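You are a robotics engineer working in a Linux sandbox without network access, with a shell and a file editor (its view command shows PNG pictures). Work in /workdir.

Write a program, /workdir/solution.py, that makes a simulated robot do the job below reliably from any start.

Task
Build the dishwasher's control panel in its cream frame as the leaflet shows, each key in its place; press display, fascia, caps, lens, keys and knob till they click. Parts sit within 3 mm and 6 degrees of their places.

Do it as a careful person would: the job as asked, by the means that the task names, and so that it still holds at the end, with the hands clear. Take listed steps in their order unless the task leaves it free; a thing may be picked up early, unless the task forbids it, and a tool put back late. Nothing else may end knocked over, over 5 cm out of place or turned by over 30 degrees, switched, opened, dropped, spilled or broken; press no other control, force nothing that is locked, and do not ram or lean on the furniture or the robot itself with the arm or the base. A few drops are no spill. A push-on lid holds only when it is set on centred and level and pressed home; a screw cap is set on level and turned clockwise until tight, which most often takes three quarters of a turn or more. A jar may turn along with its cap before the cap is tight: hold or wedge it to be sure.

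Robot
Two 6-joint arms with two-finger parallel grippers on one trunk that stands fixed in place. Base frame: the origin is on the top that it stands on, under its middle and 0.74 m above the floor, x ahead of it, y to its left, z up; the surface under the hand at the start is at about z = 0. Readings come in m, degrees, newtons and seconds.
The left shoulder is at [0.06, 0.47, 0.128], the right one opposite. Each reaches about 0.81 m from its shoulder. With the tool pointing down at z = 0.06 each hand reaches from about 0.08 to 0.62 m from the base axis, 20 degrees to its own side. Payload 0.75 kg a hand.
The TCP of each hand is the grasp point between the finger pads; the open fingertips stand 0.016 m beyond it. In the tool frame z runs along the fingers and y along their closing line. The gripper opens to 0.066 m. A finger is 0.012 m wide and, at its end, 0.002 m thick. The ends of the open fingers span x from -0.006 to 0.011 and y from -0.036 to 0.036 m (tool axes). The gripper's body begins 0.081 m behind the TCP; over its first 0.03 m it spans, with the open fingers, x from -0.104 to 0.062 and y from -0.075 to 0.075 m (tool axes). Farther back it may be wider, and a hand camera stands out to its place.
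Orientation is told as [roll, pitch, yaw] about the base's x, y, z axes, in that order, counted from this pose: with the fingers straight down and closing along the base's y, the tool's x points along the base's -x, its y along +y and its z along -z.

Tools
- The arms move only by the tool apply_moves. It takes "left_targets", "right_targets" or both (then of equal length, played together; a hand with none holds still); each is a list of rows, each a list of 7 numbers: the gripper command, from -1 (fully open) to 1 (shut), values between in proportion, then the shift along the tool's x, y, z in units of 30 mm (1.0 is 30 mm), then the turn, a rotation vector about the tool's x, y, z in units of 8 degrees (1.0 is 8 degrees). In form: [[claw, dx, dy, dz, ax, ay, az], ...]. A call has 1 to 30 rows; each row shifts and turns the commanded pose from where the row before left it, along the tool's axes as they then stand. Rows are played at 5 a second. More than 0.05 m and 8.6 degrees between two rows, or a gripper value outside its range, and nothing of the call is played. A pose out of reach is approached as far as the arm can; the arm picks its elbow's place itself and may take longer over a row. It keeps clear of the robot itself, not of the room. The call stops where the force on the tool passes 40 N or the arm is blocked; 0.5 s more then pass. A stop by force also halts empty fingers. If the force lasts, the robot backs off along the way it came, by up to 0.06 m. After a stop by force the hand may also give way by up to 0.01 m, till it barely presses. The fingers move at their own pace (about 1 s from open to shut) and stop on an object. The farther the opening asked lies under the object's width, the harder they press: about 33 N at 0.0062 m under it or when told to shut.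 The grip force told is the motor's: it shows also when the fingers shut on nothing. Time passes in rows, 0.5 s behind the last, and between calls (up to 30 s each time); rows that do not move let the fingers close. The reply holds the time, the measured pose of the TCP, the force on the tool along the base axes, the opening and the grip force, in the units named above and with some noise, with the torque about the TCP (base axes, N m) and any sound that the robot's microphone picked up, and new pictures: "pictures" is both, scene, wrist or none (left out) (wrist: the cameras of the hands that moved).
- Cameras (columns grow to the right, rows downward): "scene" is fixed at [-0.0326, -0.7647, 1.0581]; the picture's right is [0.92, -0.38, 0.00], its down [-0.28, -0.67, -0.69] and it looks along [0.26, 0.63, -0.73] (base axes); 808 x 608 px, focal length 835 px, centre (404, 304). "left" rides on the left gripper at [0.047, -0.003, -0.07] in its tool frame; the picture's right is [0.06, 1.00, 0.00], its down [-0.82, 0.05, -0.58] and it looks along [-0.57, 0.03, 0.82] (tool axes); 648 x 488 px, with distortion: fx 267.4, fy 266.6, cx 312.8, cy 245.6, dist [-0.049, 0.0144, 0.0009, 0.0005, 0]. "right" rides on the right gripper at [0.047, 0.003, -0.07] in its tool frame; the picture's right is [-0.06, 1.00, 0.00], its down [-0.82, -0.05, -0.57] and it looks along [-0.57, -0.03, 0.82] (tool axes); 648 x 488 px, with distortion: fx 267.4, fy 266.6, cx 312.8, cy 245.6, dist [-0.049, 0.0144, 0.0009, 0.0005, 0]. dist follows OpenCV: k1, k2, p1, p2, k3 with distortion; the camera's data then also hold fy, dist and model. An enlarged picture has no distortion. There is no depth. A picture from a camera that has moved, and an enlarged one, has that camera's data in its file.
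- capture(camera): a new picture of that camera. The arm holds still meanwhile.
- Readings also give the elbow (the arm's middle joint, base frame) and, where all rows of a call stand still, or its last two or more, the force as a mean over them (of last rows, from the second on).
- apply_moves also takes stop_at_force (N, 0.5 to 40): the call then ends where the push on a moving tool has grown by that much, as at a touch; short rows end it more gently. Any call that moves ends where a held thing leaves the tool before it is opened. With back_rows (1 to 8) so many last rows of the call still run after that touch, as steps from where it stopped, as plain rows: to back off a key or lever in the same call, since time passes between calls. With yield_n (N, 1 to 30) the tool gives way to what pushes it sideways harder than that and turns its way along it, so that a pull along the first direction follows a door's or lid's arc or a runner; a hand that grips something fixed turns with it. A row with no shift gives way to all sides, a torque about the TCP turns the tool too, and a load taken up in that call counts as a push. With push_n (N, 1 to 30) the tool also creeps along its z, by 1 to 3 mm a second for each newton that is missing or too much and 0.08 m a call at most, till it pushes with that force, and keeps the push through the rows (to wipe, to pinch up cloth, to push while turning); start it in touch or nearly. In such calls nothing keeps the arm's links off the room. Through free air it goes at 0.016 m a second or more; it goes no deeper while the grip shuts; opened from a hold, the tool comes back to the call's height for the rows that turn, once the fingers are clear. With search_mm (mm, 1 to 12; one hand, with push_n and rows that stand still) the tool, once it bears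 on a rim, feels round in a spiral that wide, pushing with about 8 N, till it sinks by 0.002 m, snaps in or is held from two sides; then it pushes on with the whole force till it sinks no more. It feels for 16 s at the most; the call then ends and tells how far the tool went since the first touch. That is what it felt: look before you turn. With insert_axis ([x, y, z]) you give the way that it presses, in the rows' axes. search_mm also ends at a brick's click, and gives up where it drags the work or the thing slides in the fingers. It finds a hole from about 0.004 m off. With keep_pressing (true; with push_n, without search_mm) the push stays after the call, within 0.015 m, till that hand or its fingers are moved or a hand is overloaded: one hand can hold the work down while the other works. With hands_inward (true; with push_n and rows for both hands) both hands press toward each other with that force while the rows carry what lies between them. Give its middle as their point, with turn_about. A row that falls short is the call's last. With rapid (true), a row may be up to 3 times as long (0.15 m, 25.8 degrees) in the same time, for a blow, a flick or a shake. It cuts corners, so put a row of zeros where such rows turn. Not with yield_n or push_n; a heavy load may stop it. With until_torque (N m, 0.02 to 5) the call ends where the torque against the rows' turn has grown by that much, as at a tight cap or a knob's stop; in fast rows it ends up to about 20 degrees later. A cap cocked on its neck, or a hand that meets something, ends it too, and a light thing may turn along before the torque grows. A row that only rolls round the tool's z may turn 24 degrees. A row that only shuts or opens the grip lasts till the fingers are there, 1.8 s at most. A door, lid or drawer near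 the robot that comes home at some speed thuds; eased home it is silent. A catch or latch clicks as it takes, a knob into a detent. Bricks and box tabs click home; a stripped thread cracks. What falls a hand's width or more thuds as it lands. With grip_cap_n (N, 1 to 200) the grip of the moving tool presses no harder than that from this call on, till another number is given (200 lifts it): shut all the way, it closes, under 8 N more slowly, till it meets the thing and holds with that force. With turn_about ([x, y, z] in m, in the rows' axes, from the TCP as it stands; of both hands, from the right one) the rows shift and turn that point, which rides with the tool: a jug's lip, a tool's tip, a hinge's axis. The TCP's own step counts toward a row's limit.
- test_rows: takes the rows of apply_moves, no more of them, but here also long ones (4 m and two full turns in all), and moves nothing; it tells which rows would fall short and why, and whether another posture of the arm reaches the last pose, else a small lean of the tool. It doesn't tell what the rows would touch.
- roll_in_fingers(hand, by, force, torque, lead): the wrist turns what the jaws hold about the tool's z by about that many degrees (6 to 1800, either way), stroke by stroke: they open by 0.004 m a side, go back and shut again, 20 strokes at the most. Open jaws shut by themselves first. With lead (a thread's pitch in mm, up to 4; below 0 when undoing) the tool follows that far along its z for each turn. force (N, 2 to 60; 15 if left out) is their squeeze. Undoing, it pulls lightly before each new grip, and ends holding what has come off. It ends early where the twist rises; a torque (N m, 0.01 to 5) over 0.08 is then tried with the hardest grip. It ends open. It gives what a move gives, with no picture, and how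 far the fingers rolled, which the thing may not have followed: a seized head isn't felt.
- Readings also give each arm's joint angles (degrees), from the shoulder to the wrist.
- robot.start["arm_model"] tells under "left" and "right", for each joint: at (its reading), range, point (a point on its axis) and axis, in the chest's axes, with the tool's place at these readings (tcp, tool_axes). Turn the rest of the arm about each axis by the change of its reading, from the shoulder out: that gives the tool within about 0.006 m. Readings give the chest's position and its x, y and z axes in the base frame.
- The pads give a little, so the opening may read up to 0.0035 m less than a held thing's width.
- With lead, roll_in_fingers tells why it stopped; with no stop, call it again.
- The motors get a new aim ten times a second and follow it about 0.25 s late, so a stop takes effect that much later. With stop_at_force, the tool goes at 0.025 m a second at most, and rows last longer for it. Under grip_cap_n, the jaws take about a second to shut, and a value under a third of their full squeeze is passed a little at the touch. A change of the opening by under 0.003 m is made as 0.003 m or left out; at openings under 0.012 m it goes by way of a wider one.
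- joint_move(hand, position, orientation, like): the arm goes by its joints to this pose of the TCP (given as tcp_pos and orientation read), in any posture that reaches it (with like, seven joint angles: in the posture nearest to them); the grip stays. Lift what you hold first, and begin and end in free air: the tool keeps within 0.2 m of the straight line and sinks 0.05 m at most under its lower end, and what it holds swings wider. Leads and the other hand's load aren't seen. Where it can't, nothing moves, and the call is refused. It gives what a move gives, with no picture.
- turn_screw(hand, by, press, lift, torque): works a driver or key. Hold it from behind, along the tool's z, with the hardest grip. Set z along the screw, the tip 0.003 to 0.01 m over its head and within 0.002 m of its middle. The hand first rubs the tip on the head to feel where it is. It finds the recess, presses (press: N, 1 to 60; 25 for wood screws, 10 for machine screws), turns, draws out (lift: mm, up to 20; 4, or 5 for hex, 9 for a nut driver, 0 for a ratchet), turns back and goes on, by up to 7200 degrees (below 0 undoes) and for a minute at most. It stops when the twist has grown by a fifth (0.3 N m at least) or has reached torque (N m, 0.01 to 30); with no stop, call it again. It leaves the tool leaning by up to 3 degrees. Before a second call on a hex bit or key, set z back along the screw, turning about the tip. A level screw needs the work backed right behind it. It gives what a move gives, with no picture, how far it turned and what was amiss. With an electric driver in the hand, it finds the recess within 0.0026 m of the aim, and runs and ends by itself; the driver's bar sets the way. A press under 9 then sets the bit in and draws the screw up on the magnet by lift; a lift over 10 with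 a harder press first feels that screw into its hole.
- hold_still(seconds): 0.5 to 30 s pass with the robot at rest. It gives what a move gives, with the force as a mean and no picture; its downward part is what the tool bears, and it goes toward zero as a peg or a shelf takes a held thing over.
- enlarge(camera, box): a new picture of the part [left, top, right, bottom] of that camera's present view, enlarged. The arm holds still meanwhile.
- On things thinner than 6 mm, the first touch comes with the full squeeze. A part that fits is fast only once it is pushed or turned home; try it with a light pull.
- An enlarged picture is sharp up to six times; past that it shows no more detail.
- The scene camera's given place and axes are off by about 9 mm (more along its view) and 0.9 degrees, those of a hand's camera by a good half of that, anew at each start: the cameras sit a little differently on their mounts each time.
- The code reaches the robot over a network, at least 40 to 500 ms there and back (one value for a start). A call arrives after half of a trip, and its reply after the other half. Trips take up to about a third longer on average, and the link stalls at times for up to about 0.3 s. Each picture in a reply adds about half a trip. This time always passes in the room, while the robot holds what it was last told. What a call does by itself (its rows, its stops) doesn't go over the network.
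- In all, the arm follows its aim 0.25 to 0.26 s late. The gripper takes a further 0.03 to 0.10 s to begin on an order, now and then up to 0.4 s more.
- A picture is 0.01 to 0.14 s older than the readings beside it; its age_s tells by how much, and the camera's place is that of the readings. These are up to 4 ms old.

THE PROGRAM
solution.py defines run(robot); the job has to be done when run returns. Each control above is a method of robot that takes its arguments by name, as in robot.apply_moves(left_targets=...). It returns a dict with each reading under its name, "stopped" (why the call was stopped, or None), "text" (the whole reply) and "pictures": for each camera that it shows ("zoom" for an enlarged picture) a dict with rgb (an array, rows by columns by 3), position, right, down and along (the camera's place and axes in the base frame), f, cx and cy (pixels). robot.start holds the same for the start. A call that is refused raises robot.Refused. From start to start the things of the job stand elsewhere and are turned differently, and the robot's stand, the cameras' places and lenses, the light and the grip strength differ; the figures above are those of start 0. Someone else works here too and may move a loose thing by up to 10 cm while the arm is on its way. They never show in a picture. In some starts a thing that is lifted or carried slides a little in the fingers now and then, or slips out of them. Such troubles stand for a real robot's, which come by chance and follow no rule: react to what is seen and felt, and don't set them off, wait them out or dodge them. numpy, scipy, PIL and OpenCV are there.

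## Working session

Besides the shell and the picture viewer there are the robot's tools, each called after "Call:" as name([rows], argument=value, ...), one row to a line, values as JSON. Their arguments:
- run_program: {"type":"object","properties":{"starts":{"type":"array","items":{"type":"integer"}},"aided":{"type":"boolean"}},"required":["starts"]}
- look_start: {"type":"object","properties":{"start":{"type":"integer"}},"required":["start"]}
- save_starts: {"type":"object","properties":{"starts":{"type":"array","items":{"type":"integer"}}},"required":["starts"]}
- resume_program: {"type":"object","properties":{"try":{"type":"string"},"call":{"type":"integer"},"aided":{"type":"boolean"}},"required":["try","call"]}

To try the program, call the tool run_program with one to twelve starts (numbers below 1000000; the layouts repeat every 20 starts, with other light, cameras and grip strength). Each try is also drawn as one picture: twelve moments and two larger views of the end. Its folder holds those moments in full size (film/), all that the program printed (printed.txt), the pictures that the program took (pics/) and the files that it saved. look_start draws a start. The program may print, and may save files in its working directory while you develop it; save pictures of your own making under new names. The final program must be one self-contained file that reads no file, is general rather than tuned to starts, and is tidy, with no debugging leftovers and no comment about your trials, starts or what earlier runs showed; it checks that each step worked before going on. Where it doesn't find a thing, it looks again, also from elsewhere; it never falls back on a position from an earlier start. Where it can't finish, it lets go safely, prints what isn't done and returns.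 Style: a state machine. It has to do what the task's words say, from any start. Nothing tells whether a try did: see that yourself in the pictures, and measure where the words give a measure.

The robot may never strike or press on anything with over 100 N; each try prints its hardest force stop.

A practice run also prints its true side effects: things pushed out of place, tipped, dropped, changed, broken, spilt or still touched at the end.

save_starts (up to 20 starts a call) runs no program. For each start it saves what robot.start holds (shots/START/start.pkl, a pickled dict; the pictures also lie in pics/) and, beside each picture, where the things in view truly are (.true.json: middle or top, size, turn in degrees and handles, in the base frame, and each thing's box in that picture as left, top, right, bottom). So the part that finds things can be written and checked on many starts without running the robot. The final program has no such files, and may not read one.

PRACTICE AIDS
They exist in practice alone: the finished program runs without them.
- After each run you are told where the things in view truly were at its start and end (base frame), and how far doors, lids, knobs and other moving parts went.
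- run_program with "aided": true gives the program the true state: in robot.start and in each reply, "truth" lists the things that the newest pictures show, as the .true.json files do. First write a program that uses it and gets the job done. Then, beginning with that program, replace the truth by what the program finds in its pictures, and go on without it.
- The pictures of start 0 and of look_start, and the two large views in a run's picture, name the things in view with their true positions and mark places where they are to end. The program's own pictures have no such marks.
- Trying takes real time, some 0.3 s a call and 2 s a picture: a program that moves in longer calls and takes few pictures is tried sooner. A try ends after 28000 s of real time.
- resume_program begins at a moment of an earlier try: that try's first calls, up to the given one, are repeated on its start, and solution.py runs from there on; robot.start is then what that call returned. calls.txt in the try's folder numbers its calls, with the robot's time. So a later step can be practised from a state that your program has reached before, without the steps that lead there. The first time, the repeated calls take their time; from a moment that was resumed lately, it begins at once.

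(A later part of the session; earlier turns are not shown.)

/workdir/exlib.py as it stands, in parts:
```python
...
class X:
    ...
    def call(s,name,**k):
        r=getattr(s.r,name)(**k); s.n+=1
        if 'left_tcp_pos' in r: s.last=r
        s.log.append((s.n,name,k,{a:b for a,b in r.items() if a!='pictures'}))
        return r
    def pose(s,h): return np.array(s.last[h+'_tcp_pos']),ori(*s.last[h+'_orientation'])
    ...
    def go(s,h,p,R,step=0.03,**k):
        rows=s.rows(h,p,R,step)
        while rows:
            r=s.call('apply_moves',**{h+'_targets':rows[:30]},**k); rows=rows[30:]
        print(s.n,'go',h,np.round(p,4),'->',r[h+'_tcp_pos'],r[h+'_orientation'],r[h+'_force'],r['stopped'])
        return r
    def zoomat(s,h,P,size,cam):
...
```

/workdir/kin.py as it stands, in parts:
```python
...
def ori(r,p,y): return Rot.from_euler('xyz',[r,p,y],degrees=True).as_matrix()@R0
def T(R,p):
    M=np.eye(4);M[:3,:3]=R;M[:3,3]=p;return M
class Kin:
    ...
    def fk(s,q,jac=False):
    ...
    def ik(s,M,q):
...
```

```bash
cd /workdir; python3 -c "
import numpy,scipy,cv2,PIL;print(numpy.__version__,scipy.__version__,cv2.__version__,PIL.__version__)"
cat > plot.py <<'E'
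import numpy as np,cv2
COL=[(200,0,0),(0,150,0),(0,0,220),(0,140,200),(160,0,160),(90,90,90)]
def panel(series,title,W=600,H=220,xs=None,dots=False):
    im=np.full((H,W,3),255,np.uint8)
    al=np.concatenate([np.asarray(s,float) for s in series]);lo,hi=np.nanmin(al),np.nanmax(al)
    if hi-lo<1e-9: hi=lo+1
    f=lambda v:H-12-(v-lo)/(hi-lo)*(H-30)
    if lo<0<hi: cv2.line(im,(0,int(f(0))),(W,int(f(0))),(200,200,200))
    for k,s in enumerate(series):
        x=np.arange(len(s)) if xs is None else np.asarray(xs,float)
        px=45+(x-x.min())/max(np.ptp(x),1e-9)*(W-55)
        pts=np.c_[px,f(np.asarray(s,float))].astype(np.int32)
        if not dots: cv2.polylines(im,[pts],False,COL[k%6],1,cv2.LINE_AA)
        for p in pts: cv2.circle(im,tuple(int(v) for v in p),2 if dots else 1,COL[k%6],-1)
    cv2.putText(im,title+('' if xs is None else '  x %.3g..%.3g'%(min(xs),max(xs))),(60,12),0,0.45,(0,0,0));cv2.putText(im,'%.3g'%hi,(0,22),0,0.4,(0,0,0));cv2.putText(im,'%.3g'%lo,(0,H-8),0,0.4,(0,0,0))
    cv2.rectangle(im,(0,0),(W-1,H-1),(0,0,0))
    return im
def save(ps,name,cols=2):
    while len(ps)%cols: ps.append(np.full_like(ps[0],255))
    cv2.imwrite(name,np.vstack([np.hstack(ps[i:i+cols]) for i in range(0,len(ps),cols)]))
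E
cat > an2.py <<'E'
import pickle,sys
from kin import *
import plot
st=pickle.load(open('shots/0/start.pkl','rb')); K=Kin(st,'left')
log=pickle.load(open('runs/005_start0/log.pkl','rb'))
C=T(ori(*st['left_orientation']),st['left_tcp_pos'])
qc=[];qm=[];qr=[];tq=[]
for n,name,k,r in log:
    for row in k.get('left_targets',[]):
        C=C@T(Rot.from_rotvec(np.array(row[4:])*8,degrees=True).as_matrix(),np.array(row[1:4])*0.03)
    if n<2: continue
    q=np.radians(np.array(r['left_joint angles'])[[0,1,3,4,5,6]])
    qr.append(q);qc.append(K.ik(C,q));qm.append(K.ik(T(ori(*r['left_orientation']),r['left_tcp_pos']),q))
    J=K.fk(q,True)[1]; tq.append(J.T@np.r_[r['left_force'],r['left_ft_torque']])
qc,qm,qr=map(np.degrees,(qc,qm,qr));tq=np.array(tq)
print(np.round((qm-qr).mean(0),3),np.round((qm-qr).std(0),3))
ps=[]
for j in range(6):
    ps+= [plot.panel([qc[:,j],qm[:,j]],'j%d cmd/meas'%j),plot.panel([qc[:,j]-qm[:,j]],'err'),plot.panel([tq[:,j]],'torque vs err',xs=qc[:,j]-qm[:,j],dots=True,W=600)]
plot.save(ps,'v/p.png',3)
E
python3 an2.py
```

```text
2.3.5 1.16.1 4.12.0 12.3.0
[ 0.011  0.003  0.004 -0.002 -0.005 -0.01 ] [0.031 0.042 0.054 0.042 0.054 0.049]
```

View /workdir/v/p.png

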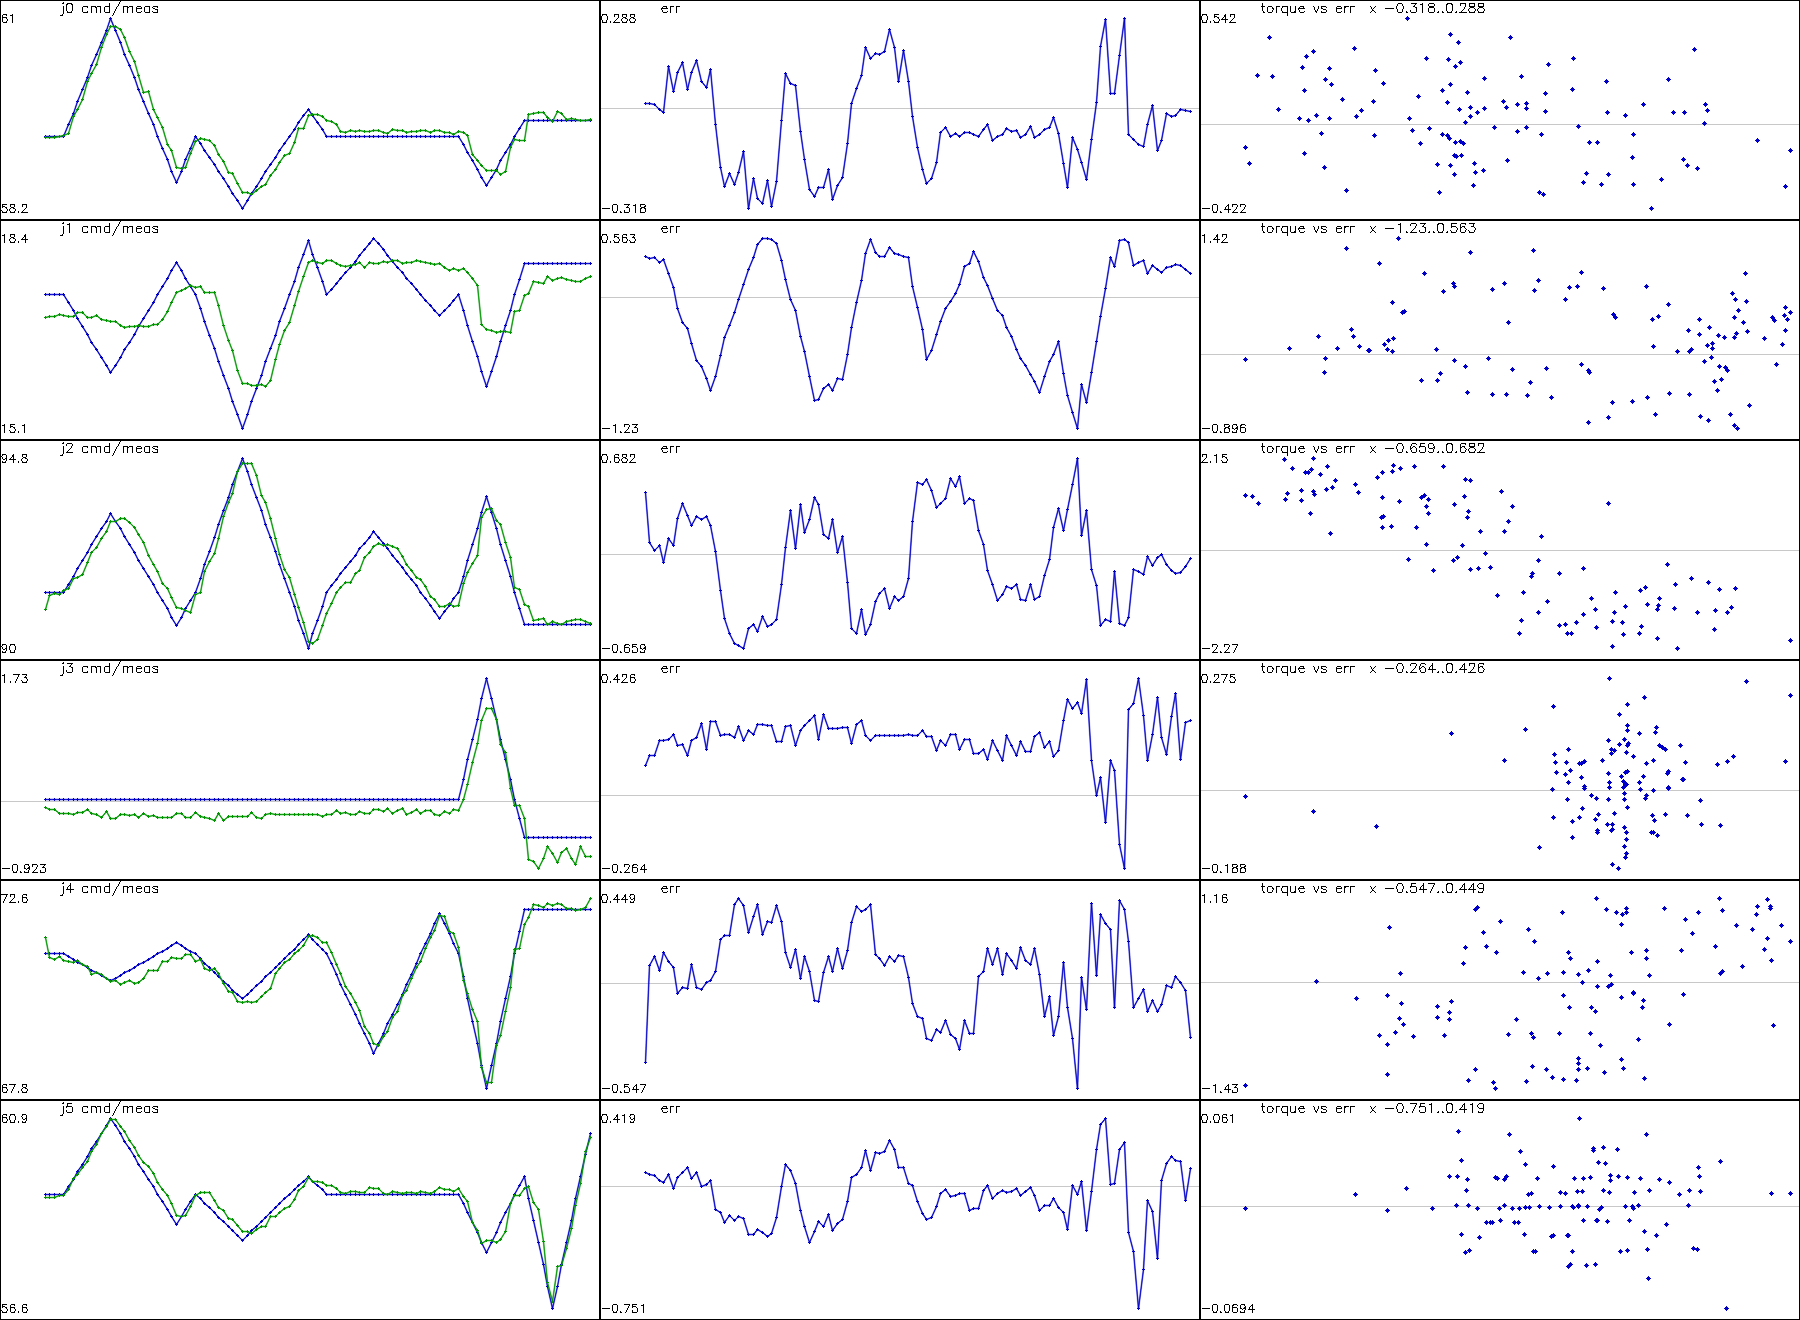

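```bash
cd /workdir; cat >> exlib.py <<'E'
def shot(x,h,tg,yaw,pitch=0,roll=0,dist=0.14,zooms=(),name=''):
    # place the camera so that tg lies a bit above the fingertips in the picture
    R=Rot.from_euler('z',yaw,degrees=True).as_matrix()@ori(roll,pitch,0)
    cam=np.array([0.047,0,-0.07]); d=np.array([-0.15,0,0.99])
    p=np.array(tg)-R@(cam+d*dist)
    p0,_=x.pose(h)
    x.go(h,p,R)
    r=x.call('hold_still',seconds=1.5)
    r=x.call('capture',camera=h); cam=r['pictures'][h]; pics=[cam]
    for t,sz in zooms: pics.append(x.zoomat(h,t,sz,cam)['pictures']['zoom'])
    x.shots.append(dict(hand=h,name=name,pics=pics,read={k:v for k,v in x.last.items() if k!='pictures'}))
X.shots=[]
E
cat > ex3.py <<'E'
def run(robot):
    x=X(robot); y0=[t for t in robot.start['truth'] if t['name']=='panel frame'][0]['centre'][1]
    def P(u,v,z=0.035): return (0.278+v/1000,y0-u/1000,z)
    x.go('right',[0.32,-0.38,0.2],ori(0,0,0))
    x.call('apply_moves',left_targets=[[1,0,0,0,0,0,0]]*3); x.claw['left']=1
    h='left'
    def S(u,v,yaw,pitch=0,dist=0.17,z=(0.15,),more=(),name=''):
        shot(x,h,P(u,v),yaw,pitch,0,dist,[(P(u,v),s) for s in z]+[(P(a,b),s) for a,b,s in more],name)
    S(-90,0,0,more=[(-140,0,0.08)],name='frame'); S(-90,0,-90,more=[(-140,0,0.08)],name='frame'); S(0,0,0,-25,name='frame',more=[(-110,0,0.15),(110,0,0.15)])
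    S(90,0,0,more=[(140,0,0.08)],name='frame');S(90,0,90,more=[(140,0,0.08)],name='frame'); S(60,0,0,15,name='frame',more=[(130,0,0.1)])
    S(-150,130,0,name='pcb');S(-150,130,-90,name='pcb');S(-220,130,0,-25,name='pcb',more=[(-130,130,0.12),(-310,130,0.12)]);S(-290,130,0,name='pcb');S(-290,130,90,name='pcb')
    S(-395,130,0,z=(0.1,),name='cap');S(-395,130,0,-30,z=(0.1,),name='cap');S(-395,130,90,-25,z=(0.1,),name='cap')
    S(-345,45,0,z=(0.13,),name='guide');S(-345,45,0,-30,z=(0.13,),more=[(-235,45,0.09)],name='guide');S(-235,45,0,z=(0.09,),name='display');S(-235,45,-90,-20,z=(0.09,),name='display')
    S(-300,203,0,z=(0.1,),name='lens');S(-300,203,0,-25,z=(0.1,),name='lens')
    x.go('left',[0.32,0.38,0.2],ori(0,0,0))
    h='right'
    x.call('apply_moves',right_targets=[[1,0,0,0,0,0,0]]*3); x.claw['right']=1
    S(150,130,0,name='fascia');S(150,130,90,name='fascia');S(220,130,0,-30,name='fascia',more=[(120,130,0.12),(320,130,0.12)]);S(290,130,0,name='fascia');S(290,130,-90,name='fascia');S(330,130,90,-30,name='fascia',z=(0.12,),more=[(395,130,0.1)])
    S(355,45,0,z=(0.07,),name='key');S(355,45,0,-30,z=(0.07,),more=[(305,45,0.07)],name='key');S(405,45,90,-25,z=(0.07,),name='key')
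    S(200,207,0,z=(0.08,),more=[(290,207,0.08)],name='ring');S(245,207,0,-30,z=(),more=[(200,207,0.08),(290,207,0.08)],name='ring')
    pickle.dump(x.shots,open('shots.pkl','wb'))
E
cat exlib.py ex3.py > solution.py
```

```text
(no output)
```

Call:
run_program(starts=[0], aided=true)

```text
start 0: the program ran to its end; ended at 188 s after 144 calls; force stops 0; side effects: none; picture: runs/006_start0/film.png
truly, at the start (base frame, m): circuit board middle [0.408, 0.305, 0.05], turned -90.0 degrees; light guide middle [0.323, 0.43, 0.028], turned -90.0 degrees; dial ring middle [0.485, -0.115, 0.025], turned -90.0 degrees; display module middle [0.323, 0.32, 0.028], turned -90.0 degrees; panel fascia middle [0.408, -0.135, 0.032], turned -90.0 degrees; end cap middle [0.408, 0.48, 0.031], turned -90.0 degrees; end cap middle [0.408, -0.31, 0.031], turned -90.0 degrees; display lens middle [0.481, 0.385, 0.027], turned -90.0 degrees; power key middle [0.323, -0.27, 0.029], turned -90.0 degrees; option key middle [0.323, -0.12, 0.029], turned -90.0 degrees; option key middle [0.323, -0.22, 0.029], turned -90.0 degrees; option key middle [0.323, -0.32, 0.029], turned -90.0 degrees; start key middle [0.323, -0.17, 0.029], turned -90.0 degrees; programme knob middle [0.485, -0.205, 0.031], turned -90.0 degrees; panel frame middle [0.278, 0.085, 0.033], turned -90.0 degrees; panel kit board middle [0.363, 0.085, 0.016], turned -90.0 degrees
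truly, at the end (base frame, m): circuit board middle [0.408, 0.305, 0.05], turned -90.0 degrees; light guide middle [0.323, 0.43, 0.028], turned -90.0 degrees; dial ring middle [0.485, -0.115, 0.025], turned -90.0 degrees; display module middle [0.323, 0.32, 0.028], turned -90.0 degrees; panel fascia middle [0.408, -0.135, 0.032], turned -90.0 degrees; end cap middle [0.408, 0.48, 0.031], turned -90.0 degrees; end cap middle [0.408, -0.31, 0.031], turned -90.0 degrees; display lens middle [0.481, 0.385, 0.027], turned -90.0 degrees; power key middle [0.323, -0.27, 0.029], turned -90.0 degrees; option key middle [0.323, -0.22, 0.029], turned -90.0 degrees; option key middle [0.323, -0.32, 0.029], turned -90.0 degrees; programme knob middle [0.485, -0.205, 0.031], turned -90.0 degrees; panel kit board middle [0.363, 0.085, 0.016], turned -90.0 degrees; panel leaflet middle [0.643, 0.096, 0.133], turned -88.0 degrees; panel frame middle [0.278, 0.085, 0.033], turned -90.0 degrees
5   0.1309] -> [0.3787, -0.1341, 0.1227] [-0.8, -29.6, 0.6] [3.9, 5.0, -0.9] None
106 zoom right (0.40800000000000003, -0.135, 0.035) 0.15 2.28 times; it has an f, cx and cy of its own
107 zoom right (0.40800000000000003, -0.03499999999999999, 0.035) 0.12 2.76 times; it has an f, cx and cy of its own
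108 zoom right (0.40800000000000003, -0.235, 0.035) 0.12 2.87 times; it has an f, cx and cy of its own
109 go right [ 0.4295 -0.205   0.1333] -> [0.4272, -0.2059, 0.1408] [0.7, -0.7, 0.1] [-5.7, -3.1, -1.4] None
112 zoom right (0.40800000000000003, -0.20499999999999996, 0.035) 0.15 2.45 times; it has an f, cx and cy of its own
113 go right [ 0.408  -0.2265  0.1333] -> [0.4094, -0.2248, 0.1255] [-1.1, -0.3, -89.4] [6.3, 4.4, 0.7] None
116 zoom right (0.40800000000000003, -0.20499999999999996, 0.035) 0.15 2.28 times; it has an f, cx and cy of its own
117 go right [ 0.408  -0.2755  0.1309] -> [0.4044, -0.2767, 0.1362] [-0.9, -30.3, 90.1] [-5.9, -1.1, -0.3] None
120 zoom right (0.40800000000000003, -0.245, 0.035) 0.12 2.97 times; it has an f, cx and cy of its own
121 zoom right (0.40800000000000003, -0.31, 0.035) 0.1 2.21 times; it has an f, cx and cy of its own
122 go right [ 0.3445 -0.27    0.1333] -> [0.3468, -0.2721, 0.1337] [0.4, 0.0, 0.2] [-2.9, -2.8, -1.4] None
125 zoom right (0.323, -0.26999999999999996, 0.035) 0.07 5.00 times; it has an f, cx and cy of its own
126 go right [ 0.2925 -0.27    0.1309] -> [0.2936, -0.2687, 0.1286] [-0.5, -29.6, 0.1] [3.1, 3.2, 0.0] None
129 zoom right (0.323, -0.26999999999999996, 0.035) 0.07 5.01 times; it has an f, cx and cy of its own
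130 zoom right (0.323, -0.21999999999999997, 0.035) 0.07 4.87 times; it has an f, cx and cy of its own
131 go right [ 0.323  -0.3421  0.1332] -> [0.3194, -0.3408, 0.1332] [-0.3, -25.5, 90.2] [-3.8, -0.5, -1.2] None
134 zoom right (0.323, -0.32, 0.035) 0.07 4.94 times; it has an f, cx and cy of its own
135 go right [ 0.5065 -0.115   0.1333] -> [0.5074, -0.1178, 0.1348] [0.5, -0.3, 1.5] [-5.9, -3.4, -1.1] None
138 zoom right (0.485, -0.115, 0.035) 0.08 4.36 times; it has an f, cx and cy of its own
139 zoom right (0.485, -0.20499999999999996, 0.035) 0.08 4.29 times; it has an f, cx and cy of its own
140 go right [ 0.4545 -0.16    0.1309] -> [0.4539, -0.1588, 0.1233] [-0.7, -29.0, 0.1] [4.8, 4.7, -0.9] None
143 zoom right (0.485, -0.115, 0.035) 0.08 4.23 times; it has an f, cx and cy of its own
144 zoom right (0.485, -0.20499999999999996, 0.035) 0.08 4.37 times; it has an f, cx and cy of its own
```

```bash
cd /workdir; ls -la runs/006*/
```

```text
total 73688
drwxr-xr-x 4 agent agent     4096 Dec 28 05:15 .
drwxr-xr-x 7 agent agent     4096 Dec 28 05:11 ..
-rw-r--r-- 1 agent agent     2920 Jan  1  1970 calls.txt
drwxr-xr-x 2 agent agent     4096 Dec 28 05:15 film
-rw-r--r-- 1 agent agent  1258610 Jan  1  1970 film.png
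drwxr-xr-x 2 agent agent     4096 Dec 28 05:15 pics
-rw-r--r-- 1 agent agent     8129 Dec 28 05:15 printed.txt
-rw-r--r-- 1 agent agent 74156806 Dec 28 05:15 shots.pkl
-rw-r--r-- 1 agent agent     4592 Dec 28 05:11 solution.py
```

```bash
cd /workdir; df -h . | tail -1; cat > sh.py <<'E'
import pickle,sys,cv2,numpy as np
S=pickle.load(open(sys.argv[1],'rb'))
if len(sys.argv)==2:
    print([(i,s['name'],len(s['pics'])) for i,s in enumerate(S)]); sys.exit()
ims=[]
for a in sys.argv[2:]:
    i,j=map(int,a.split('.')); im=(255*(S[i]['pics'][j]['rgb']/255.)**0.7).astype('uint8')[:,:,::-1].copy(); cv2.putText(im,a,(5,20),0,0.6,(0,255,255),2); ims.append(im)
c=3
while len(ims)%c: ims.append(ims[0]*0)
cv2.imwrite('v/a.png',np.vstack([np.hstack(ims[i:i+c]) for i in range(0,len(ims),c)]))
E
python3 sh.py runs/006_start0/shots.pkl; python3 sh.py runs/006_start0/shots.pkl 1.2 2.3 8.2 13.1 15.1 15.2 22.2 25.1 25.2
```

```text
/dev/vda        252G  1.6G   80G   2% /
[(0, 'frame', 3), (1, 'frame', 3), (2, 'frame', 4), (3, 'frame', 3), (4, 'frame', 3), (5, 'frame', 3), (6, 'pcb', 2), (7, 'pcb', 2), (8, 'pcb', 4), (9, 'pcb', 2), (10, 'pcb', 2), (11, 'cap', 2), (12, 'cap', 2), (13, 'cap', 2), (14, 'guide', 2), (15, 'guide', 3), (16, 'display', 2), (17, 'display', 2), (18, 'lens', 2), (19, 'lens', 2), (20, 'fascia', 2), (21, 'fascia', 2), (22, 'fascia', 4), (23, 'fascia', 2), (24, 'fascia', 2), (25, 'fascia', 3), (26, 'key', 2), (27, 'key', 3), (28, 'key', 2), (29, 'ring', 3), (30, 'ring', 3)]
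```

View /workdir/v/a.png

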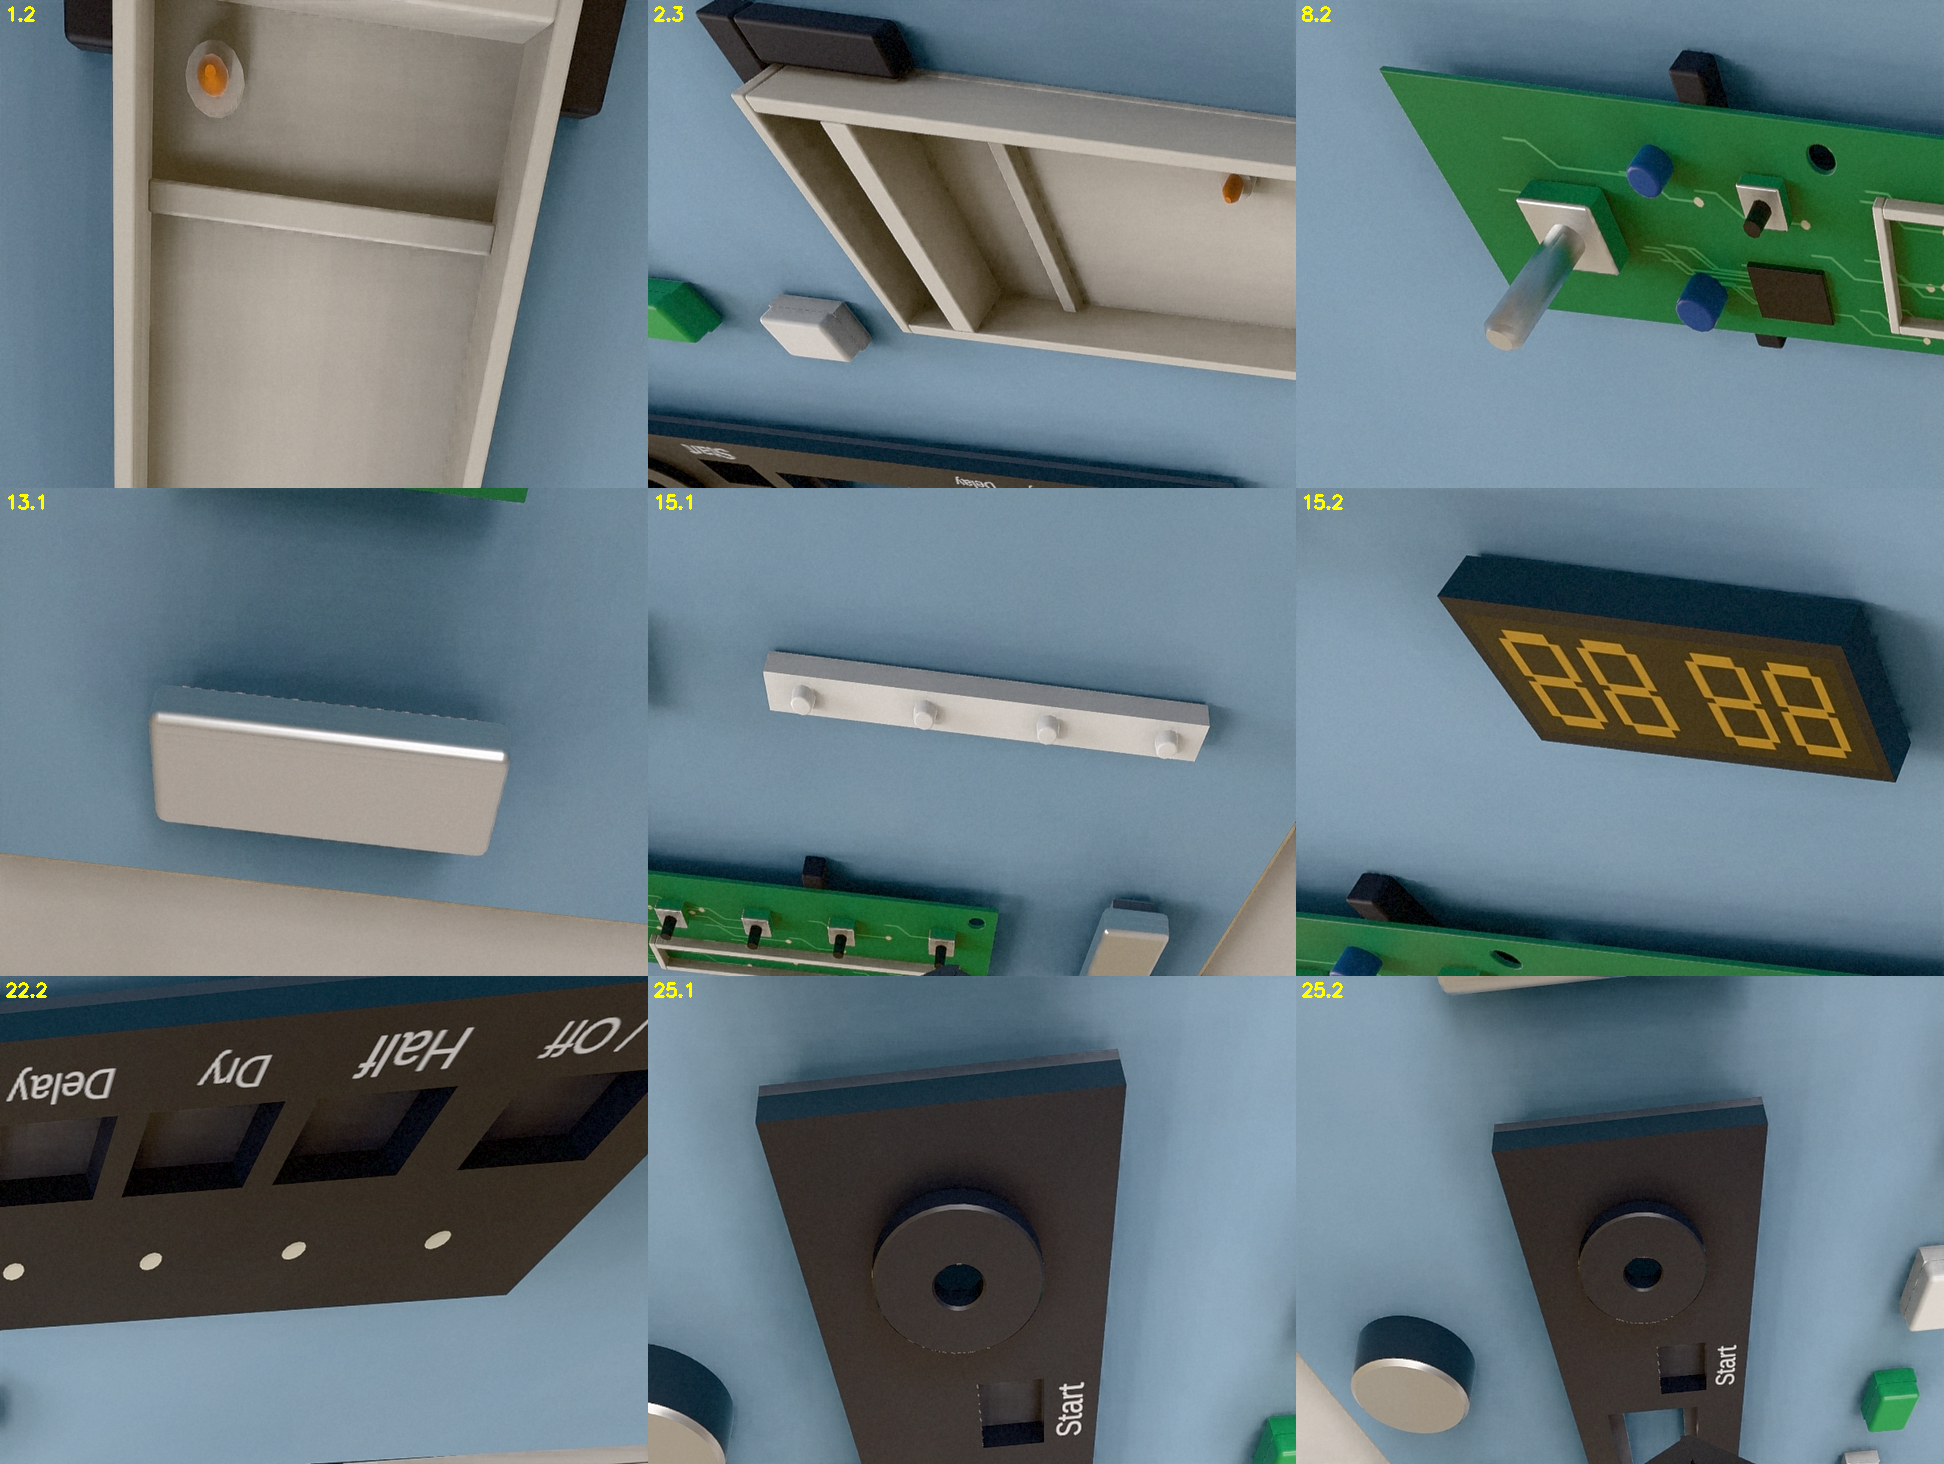

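```bash
mkdir -p /workdir/src; cd /workdir; cat > src/a_head.py <<'E'
"""Builds the dishwasher's control panel in its frame, in the leaflet's order."""
import math

import cv2
import numpy as np
from scipy.spatial import cKDTree
from scipy.spatial.transform import Rotation

# ---------------------------------------------------------------- geometry
# Lengths are in millimetres, poses are 4 x 4 matrices.


def rigid(rotation=None, shift=(0, 0, 0)):
    pose = np.eye(4)
    if rotation is not None:
        pose[:3, :3] = rotation
    pose[:3, 3] = shift
    return pose


def shifted(x=0.0, y=0.0, z=0.0):
    return rigid(None, (x, y, z))


def turned(axis, degrees):
    return rigid(Rotation.from_euler(axis, degrees, degrees=True).as_matrix())


def planar(x, y, z, yaw):
    return shifted(x, y, z) @ turned('z', yaw)


def inverse(pose):
    return rigid(pose[:3, :3].T, -pose[:3, :3].T @ pose[:3, 3])


def carry(pose, points):
    return np.asarray(points, float) @ pose[:3, :3].T + pose[:3, 3]


def pose_of(twist):
    """The pose for a shift (mm) and a rotation vector (degrees)."""
    return rigid(Rotation.from_rotvec(twist[3:], degrees=True).as_matrix(), twist[:3])


def twist_of(pose):
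    return np.r_[pose[:3, 3], Rotation.from_matrix(pose[:3, :3]).as_rotvec(degrees=True)]


def yaw_of(pose):
    return math.degrees(math.atan2(pose[1, 0] - pose[0, 1], pose[0, 0] + pose[1, 1]))


def tilt_of(pose):
    return math.degrees(math.acos(np.clip(pose[2, 2], -1, 1)))


def wrap(angle, period=360.0):
    return (angle + period / 2) % period - period / 2


def unit(vectors):
    vectors = np.asarray(vectors, float)
    return vectors / np.maximum(np.linalg.norm(vectors, axis=-1, keepdims=True), 1e-12)

E
cat > src/b_vision.py <<'E'

# ---------------------------------------------------------------- edge models


class Shape:
    """A rigid thing as points along its edges, and the solids that may hide them."""

    def __init__(self, spacing=1.5):
        self.spacing = spacing
        self.rows = np.zeros((0, 14))   # point, tangent, rounding, two face normals, edge number
        self.boxes, self.drums = [], []

    def _add(self, points, tangents, rounding=0.0, faces=((0, 0, 0), (0, 0, 0))):
        count = len(points)
        number = self.rows[-1, 13] + 1 if len(self.rows) else 0
        columns = [points, tangents, [rounding], faces[0], faces[1], [number]]
        rows = np.hstack([np.broadcast_to(c, (count, np.shape(c)[-1])) for c in columns])
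        self.rows = np.vstack([self.rows, rows])

    def line(self, a, b, rounding=0.0, faces=((0, 0, 0), (0, 0, 0))):
        a, b = np.array(a, float), np.array(b, float)
        length = np.linalg.norm(b - a)
        count = max(1, int(length / self.spacing - 0.637))
        steps = (np.arange(count) + 1.0) / (count + 1)
        self._add(a + steps[:, None] * (b - a), (b - a) / length, rounding, faces)

    def rectangle(self, x, y, length, width, z):
        corners = [(x + i * length / 2, y + j * width / 2, z)
                   for i, j in ((-1, -1), (1, -1), (1, 1), (-1, 1))]
        for k in range(4):
            self.line(corners[k - 1], corners[k])

    def circle(self, x, y, radius, z):
        count = max(8, int(2 * math.pi * radius / self.spacing + 0.137))
        angle = np.arange(count) * 2 * math.pi / count
        cos, sin, zero = np.cos(angle), np.sin(angle), np.zeros(count)
        self._add(np.c_[x + radius * cos, y + radius * sin, zero + z], np.c_[-sin, cos, zero])

    def solid(self, x, y, length, width, bottom, top):
        self.boxes.append([[x - length / 2, y - width / 2, bottom], [x + length / 2, y + width / 2, top]])

    def drum(self, x, y, radius, bottom, top):
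        self.drums.append([x, y, radius, bottom, top])

    def block(self, x, y, length, width, bottom, top, rounding=0.0):
        """A box with its twelve edges; rounded edges count only where they form the outline."""
        middle = np.array([x, y, (bottom + top) / 2])
        half = np.array([length, width, top - bottom]) / 2 - rounding
        self.boxes.append([middle - half - 0.6 * rounding, middle + half + 0.6 * rounding])
        axes = np.eye(3)
        for k in range(3):
            for i, j in ((-1, -1), (1, -1), (1, 1), (-1, 1)):
                faces = (i * axes[k - 1], j * axes[k - 2])
                centre = middle + (faces[0] + faces[1]) * half
                self.line(centre - axes[k] * half, centre + axes[k] * half, rounding, faces)

    def include(self, other, pose=np.eye(4), edges=True):
        """Takes in another shape that lies square to this one."""
        if edges:
            rows = other.rows.copy()
            rows[:, :3] = carry(pose, rows[:, :3])
            for k in (3, 7, 10):
                rows[:, k:k + 3] = rows[:, k:k + 3] @ pose[:3, :3].T
            rows[:, 13] += self.rows[-1, 13] + 1 if len(self.rows) else 0
            self.rows = np.vstack([self.rows, rows])
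        self.boxes += [np.sort(carry(pose, box), axis=0) for box in other.boxes]
        for x, y, radius, bottom, top in other.drums:
            foot = carry(pose, (x, y, bottom))
            self.drum(foot[0], foot[1], radius, foot[2], foot[2] + top - bottom)
        return self

    def hides(self, points, eye, margin=-0.06):
        """Which points a solid, grown by the margin, hides from the eye."""
        ray = eye - points
        ray[np.abs(ray) < 1e-9] = 1e-9
        hidden = np.zeros(len(points), bool)
        if self.boxes:
            boxes = np.array(self.boxes)
            low = (boxes[None, :, 0] - margin - points[:, None]) / ray[:, None]
            high = (boxes[None, :, 1] + margin - points[:, None]) / ray[:, None]
            enter = np.maximum(np.minimum(low, high).max(2), 0)
            leave = np.minimum(np.maximum(low, high).min(2), 1)
            hidden |= (enter < leave).any(1)
        for x, y, radius, bottom, top in self.drums:
            span = np.sort((np.array([bottom - margin, top + margin]) - points[:, 2:]) / ray[:, 2:], 1)
            enter, leave = np.maximum(span[:, 0], 0), np.minimum(span[:, 1], 1)
            offset = points[:, :2] - (x, y)
            nearest = -(offset * ray[:, :2]).sum(1) / (ray[:, :2] ** 2).sum(1)
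            nearest = np.clip(nearest, enter, leave)
            gap = np.linalg.norm(offset + nearest[:, None] * ray[:, :2], axis=1)
            hidden |= (enter < leave) & (gap < radius + margin)
        return hidden

    def outline(self, eye):
        """All edge points as the eye would see them, and which of them it does see."""
        points, tangents, rounding = self.rows[:, :3], self.rows[:, 3:6], self.rows[:, 6]
        first, second = self.rows[:, 7:10], self.rows[:, 10:13]
        ray = eye - points
        outward = unit(np.cross(tangents, ray))
        outward *= np.sign((outward * (first + second)).sum(1))[:, None]
        points = points + rounding[:, None] * outward
        seen = (rounding == 0) | ((ray * first).sum(1) * (ray * second).sum(1) < 0)
        return points, seen & ~self.hides(points, eye)


# ---------------------------------------------------------------- pictures


class Picture:
    """One picture as an ideal pinhole view, with the camera's pose as the robot reads it."""

    def __init__(self, data):
        axes = np.array([data['right'], data['down'], data['along']], float).T
        self.pose = rigid(Rotation.from_matrix(axes).as_matrix(), 1000 * np.array(data['position']))
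        self.focal = float(data['f'])
        self.centre = np.array([data['cx'], data['cy']], float) - 0.5
        rgb = np.ascontiguousarray(data['rgb'])
        if 'dist' in data:
            lens = np.array([[self.focal, 0, self.centre[0]], [0, data['fy'], self.centre[1]], [0, 0, 1]])
            ideal = lens.copy()
            ideal[1, 1] = self.focal
            rgb = cv2.undistort(rgb, lens, np.array(data['dist'], float), None, ideal)
        self.rgb = cv2.GaussianBlur(rgb.astype(np.float32), (0, 0), 0.6)
        self.size = np.array(rgb.shape[1::-1])
        self.free = np.ones(rgb.shape[:2], np.uint8)    # 0 where the fingers are in the way

    def project(self, points):
        """Pixels of points that are given in the camera's axes."""
        return self.centre + self.focal * points[..., :2] / np.maximum(points[..., 2:], 1.0)

    def shows(self, pixels, border=4):
        inside = ((pixels >= border) & (pixels <= self.size - 1 - border)).all(-1)
        index = np.clip(np.round(pixels), 0, self.size - 1).astype(int)
        return inside & (self.free[index[..., 1], index[..., 0]] > 0)

    def colours(self, pixels):
        pixels = np.asarray(pixels, np.float32)
        return cv2.remap(self.rgb, pixels, None, cv2.INTER_LINEAR, borderMode=cv2.BORDER_REPLICATE)

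    def contrast(self, pixels, normals, reach):
        """The colour gradient across each edge point, from -reach to reach pixels."""
        across = np.arange(-reach - 2, reach + 3)[None, :, None] * normals[:, None]
        along = normals[:, None, ::-1] * (1, -1)
        profile = sum(self.colours(pixels[:, None] + across + k * along) for k in (-3, -1.5, 0, 1.5, 3)) / 5
        return np.linalg.norm(profile[:, 2:] - profile[:, :-2], axis=2) / 2


class Trace:
    """The visible edge points of a shape in one picture, and the picture's edges near them."""

    def __init__(self, picture, shape, pose, reach, blockers=()):
        self.picture = picture
        view = inverse(picture.pose) @ pose
        eye = inverse(view)[:3, 3]
        points, seen = shape.outline(eye)
        ahead = carry(view, points)
        pixels = picture.project(ahead)
        seen &= (ahead[:, 2] > 20) & picture.shows(pixels)
        for other, other_pose in blockers:
            into = inverse(other_pose) @ pose
            seen[seen] = ~other.hides(carry(into, points[seen]), carry(into, eye), 0.7)
        along = picture.project(carry(view, points + 0.1 * shape.rows[:, 3:6])) - pixels
        seen &= np.linalg.norm(along, axis=1) > 0.025 * picture.focal / np.maximum(ahead[:, 2], 1)
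        normals = unit(along)[:, ::-1] * (1, -1)
        index = np.flatnonzero(seen)
        index = index[~self._crowded(pixels[index], normals[index], shape.rows[index, 13])]
        self.index, self.points = index, points[index]
        self.pixels, self.normals = pixels[index], normals[index]
        self.offsets = self.strengths = np.zeros((len(index), 1))
        if len(index):
            self._search(reach)

    @staticmethod
    def _crowded(pixels, normals, edges):
        """Points whose edge runs too close to another one to be told from it."""
        crowded = np.zeros(len(pixels), bool)
        if len(pixels) > 1:
            a, b = cKDTree(pixels).query_pairs(7.0, output_type='ndarray').T
            parallel = np.abs((normals[a] * normals[b]).sum(1)) > 0.9
            close = np.abs(((pixels[a] - pixels[b]) * normals[a]).sum(1)) < 2.2
            clash = parallel & close & (edges[a] != edges[b])
            crowded[a[clash]] = crowded[b[clash]] = True
        return crowded

    def _search(self, reach):
        gradient = self.picture.contrast(self.pixels, self.normals, reach)
        left, middle, right = gradient[:, :-2], gradient[:, 1:-1], gradient[:, 2:]
        peak = (middle >= left) & (middle > right) & (middle > 1.5)
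        self.strengths = np.where(peak, middle, 0)
        bend = np.minimum(left - 2 * middle + right, -1e-6)
        self.offsets = np.arange(-reach, reach + 1) + np.clip(0.5 * (left - right) / bend, -0.5, 0.5)

    def misses(self, pose, spread, points=None):
        """Each point's distance (pixels) from its likeliest picture edge, its weight and its slopes."""
        points = self.points if points is None else points
        view = inverse(self.picture.pose) @ pose
        ahead = carry(view, points)
        moved = ((self.picture.project(ahead) - self.pixels) * self.normals).sum(1)
        gaps = moved[:, None] - self.offsets
        merit = np.sqrt(self.strengths) * np.exp(-0.5 * np.minimum((gaps / (1.5 * spread)) ** 2, 50))
        rows, best = np.arange(len(points)), merit.argmax(1)
        miss, strength = gaps[rows, best], self.strengths[rows, best]
        weight = np.minimum(strength / 6, 1) * np.maximum(1 - (miss / (3 * spread)) ** 2, 0) ** 2
        push = np.c_[self.normals, -(self.normals * ahead[:, :2]).sum(1) / ahead[:, 2]]
        push = (push * self.picture.focal / ahead[:, 2:]) @ view[:3, :3]
        return miss, weight, np.c_[push, np.radians(np.cross(points, push))]


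class Fit:
    """Lays a shape's edges on those of the pictures, held near a guess by its uncertainty."""

    def __init__(self, pictures, shape, guess, doubt, reaches=(8, 4, 3), blockers=(), start=None):
        self.pose = guess if start is None else start
        prior = np.diag(1 / np.square(doubt)) if np.ndim(doubt) == 1 else np.linalg.inv(doubt)
        for reach in reaches:
            self.traces = [Trace(p, shape, self.pose, reach, blockers) for p in pictures]
            for spread in np.maximum(reach * np.array([0.5, 0.35, 0.25, 0.18]), 0.6):
                parts = [trace.misses(self.pose, spread) for trace in self.traces]
                miss, weight, slopes = (np.concatenate(column) for column in zip(*parts))
                weighted = slopes.T * weight / max(spread, 1.5) ** 2
                information = weighted @ slopes + prior
                pull = weighted @ miss + prior @ twist_of(inverse(guess) @ self.pose)
                self.pose = self.pose @ pose_of(-np.linalg.solve(information, pull))
        self.covariance = np.linalg.inv(information)
        self.count = len(miss)
        self.hits = (weight > 0.1) & (np.abs(miss) < 1.0)
        self.share = float(self.hits.mean()) if self.count else 0.0

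E
cat > dev.py <<'E'
import glob,pickle,sys,os
def load_src(upto=None):
    code=''.join(open(f).read() for f in sorted(glob.glob('/workdir/src/*.py')) if upto is None or os.path.basename(f)[0]<=upto)
    open('/workdir/_built.py','w').write(code)
load_src()
from _built import *
def draw(pic,items,scale=1,gam=0.75,spread=0.7):
    im=(255*(np.clip(pic.rgb,0,255)/255.)**gam).astype('uint8')[:,:,::-1].copy()
    im[pic.free==0]=(im[pic.free==0]*0.6+np.array([60,0,40])).astype('uint8')
    if scale!=1: im=cv2.resize(im,None,fx=scale,fy=scale,interpolation=cv2.INTER_CUBIC)
    for it in items:
        sh,pose=it[:2]
        t=Trace(pic,sh,pose,3,it[2] if len(it)>2 else ())
        if not len(t.index): continue
        m,w,_=t.misses(pose,spread)
        for p,mm,ww in zip(t.pixels,m,w):
            cv2.circle(im,tuple(int(v) for v in ((p+0.5)*scale-0.5)*16),16,(0,255,255) if ww>0.1 and abs(mm)<1 else (0,0,255),-1,cv2.LINE_AA,4)
    return im
def sheet(ims,name='v/a.png',c=3,labels=None):
    H=max(i.shape[0] for i in ims);W=max(i.shape[1] for i in ims); out=[]
    for k,i in enumerate(ims):
        o=np.zeros((H,W,3),np.uint8);o[:i.shape[0],:i.shape[1]]=i
        if labels: cv2.putText(o,str(labels[k]),(5,18),0,0.55,(255,255,0),2)
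        out.append(o)
    c=min(c,len(out))
    while len(out)%c: out.append(out[0]*0)
    cv2.imwrite('/workdir/'+name,np.vstack([np.hstack(out[i:i+c]) for i in range(0,len(out),c)]))
def ortho(pic,pose,x0,x1,y0,y1,z,res=6,grid=10):
    xs=np.arange(x0,x1,1/res);ys=np.arange(y1,y0,-1/res)
    X,Y=np.meshgrid(xs,ys);P=np.dstack([X,Y,X*0+z])
    uv=pic.project(carry(inverse(pic.pose)@pose,P))
    im=pic.colours(uv)*pic.shows(uv,0)[...,None]
    im=(255*(np.clip(im,0,255)/255.)**0.7).astype('uint8')[:,:,::-1].copy()
    if grid:
        for x in np.arange(np.ceil(x0/grid)*grid,x1,grid):
            u=int(round((x-x0)*res));im[::3,u]=(0,255,255);cv2.putText(im,'%g'%x,(u+2,12),0,0.4,(0,0,255))
        for y in np.arange(np.ceil(y0/grid)*grid,y1,grid):
            v=min(int(round((y1-y)*res)),im.shape[0]-1);im[v,::3]=(0,255,255);cv2.putText(im,'%g'%y,(2,v-2),0,0.4,(0,0,255))
    return im
E
cat > ba0.py <<'E'
from dev import *
from scipy.optimize import minimize
S=pickle.load(open('runs/006_start0/shots.pkl','rb'))
# rough world in kit coordinates (origin: frame's foot)
KIT=planar(278,85,22,-90)
W=Shape(3)
W.rectangle(0,85,860,320,0)
W.rectangle(0,0,320,58,22); W.rectangle(-220,130,270,46,9.6); W.rectangle(220,130,279,58,16)
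for u in (205,255,305,355,405): W.block(u,45,20,14,0,14,1)
W.rectangle(-235,45,56,22,11); W.rectangle(-345,45,96,9,8); W.rectangle(-300,203,66,30,9)
W.rectangle(-395,130,19,57,17);W.rectangle(395,130,19,57,17);W.circle(200,207,23,6);W.circle(290,207,18,18)
out=[];ims=[]
for i,s in enumerate(S):
    p=Picture(s['pics'][0])
    b=p.rgb/ (p.rgb.sum(2,keepdims=True)+30); blue=((b[...,2]-b[...,0])>0.07)&(p.rgb[...,2]>p.rgb[...,1])&(p.rgb[...,2]>60)
    e=cv2.morphologyEx(blue.astype('uint8'),cv2.MORPH_GRADIENT,np.ones((2,2)))
    D=np.minimum(cv2.distanceTransform(1-e,cv2.DIST_L2,3),12).astype('float32')
    best=None
    view=inverse(p.pose)@KIT
    pts=carry(view,W.rows[:,:3]); ok=(pts[:,2]>30)&p.shows(p.project(pts),30); pts=pts[ok]
    def cost(x):
        uv=p.project(carry(pose_of(x),pts)).astype('float32')
        return cv2.remap(D,uv[None],None,cv2.INTER_LINEAR,borderMode=cv2.BORDER_REPLICATE).mean()+0.002*(x[:3]**2).sum()
    c=sorted([(cost(np.array([0,0,0,a,b_,g])),a,b_,g) for a in np.arange(-7,7.1,1) for b_ in np.arange(-7,7.1,1) for g in np.arange(-6,6.1,1.5)])
    r=min((minimize(cost,np.array([0,0,0,*k[1:]],float),method='Powell') for k in c[:3]),key=lambda r:r.fun)
    pose=p.pose@pose_of(r.x)@view
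    f=Fit([p],W,pose,[10,10,10,3,3,3],(5,3,3))
    out.append(f.pose); print(i,s['name'],np.round(twist_of(inverse(p.pose)@f.pose@inverse(view)),1),round(f.share,2),f.count)
    if i%5==0: ims.append(draw(p,[(W,f.pose)]))
pickle.dump(out,open('kitposes.pkl','wb')); sheet(ims[:6])
E
time python3 ba0.py
```

```text
0 frame [1.5 0.3 4.6 0.2 0.4 3.1] 0.56 882
1 frame [-0.4 -8.4  2.2  1.  -0.8  3.1] 0.28 1023
2 frame [-5.   1.9 -0.1  2.1 -2.4  1.4] 0.37 1024
3 frame [-2.4 -0.3  6.  -0.1  0.7  3.1] 0.54 885
4 frame [ 0.3 -2.4  1.8 -1.7 -0.9 -1.8] 0.21 1104
5 frame [0.4 0.8 5.  0.  0.6 2.9] 0.57 827
6 pcb [-0.1  5.2  4.   2.3  0.3  2.9] 0.76 426
7 pcb [-0.8  5.7  2.8  5.4 -3.4  6.1] 0.24 1195
8 pcb [ 0.1 -2.   1.4  0.5 -0.3  3. ] 0.6 502
9 pcb [ 2.2 -0.6  5.3  1.3 -0.7  2.1] 0.61 479
10 pcb [ 0.8 -3.3  4.6 -1.2 -0.3  2.6] 0.56 509
11 cap [-0.5  3.4  4.   2.4 -1.2  2. ] 0.75 361
12 cap [-0.6 -2.9  5.   1.3 -1.5  1.9] 0.82 363
13 cap [-2.7  0.8  6.1 -0.  -0.   2.7] 0.97 246
14 guide [ 0.6 -1.   3.3  1.  -1.   2.1] 0.54 591
15 guide [ 2.4 -2.2  3.2  1.8 -0.5  1.6] 0.54 645
16 display [ 0.7  0.1  3.3  0.9 -0.2  2.7] 0.58 699
17 display [ 0.4 -4.2 -0.1  1.1 -2.1  1.4] 0.29 1218
18 lens [-0.5  3.8  6.4  2.8 -0.6  2.1] 0.85 230
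19 lens [ 3.3 -4.3  1.4  0.3 -1.5  2.2] 0.75 224
20 fascia [ 3.4  4.  -5.9  1.5  2.8 -1.3] 0.77 459
21 fascia [ 1.3 -0.  -3.3 -2.5  2.1 -1.9] 0.36 1276
22 fascia [ 3.1  0.2 -8.6  1.5  1.6 -0.7] 0.88 488
23 fascia [ 3.3  3.4 -5.5  1.1  2.7 -0.7] 0.69 492
24 fascia [ 2.   3.3 -5.9  2.9  0.3 -2.1] 0.52 446
25 fascia [ 3.5  1.8 -5.7 -1.6 -1.  -2.7] 0.37 1239
26 key [ 3.6 -1.4 -5.3 -0.1  2.8 -0.4] 0.48 564
27 key [ 3.7 -2.8 -7.7  1.1  1.6 -0.6] 0.75 619
28 key [ 4.4  0.7 -3.4 -1.9 -1.3 -2.8] 0.42 1376
29 ring [ 3.5  8.8 -1.4  2.4  3.3 -1.3] 0.82 268
30 ring [ 3.7  1.5 -7.2  1.5  1.5 -0.6] 0.81 258
real	0m7.328s
user	0m7.263s
sys	0m0.229s
```

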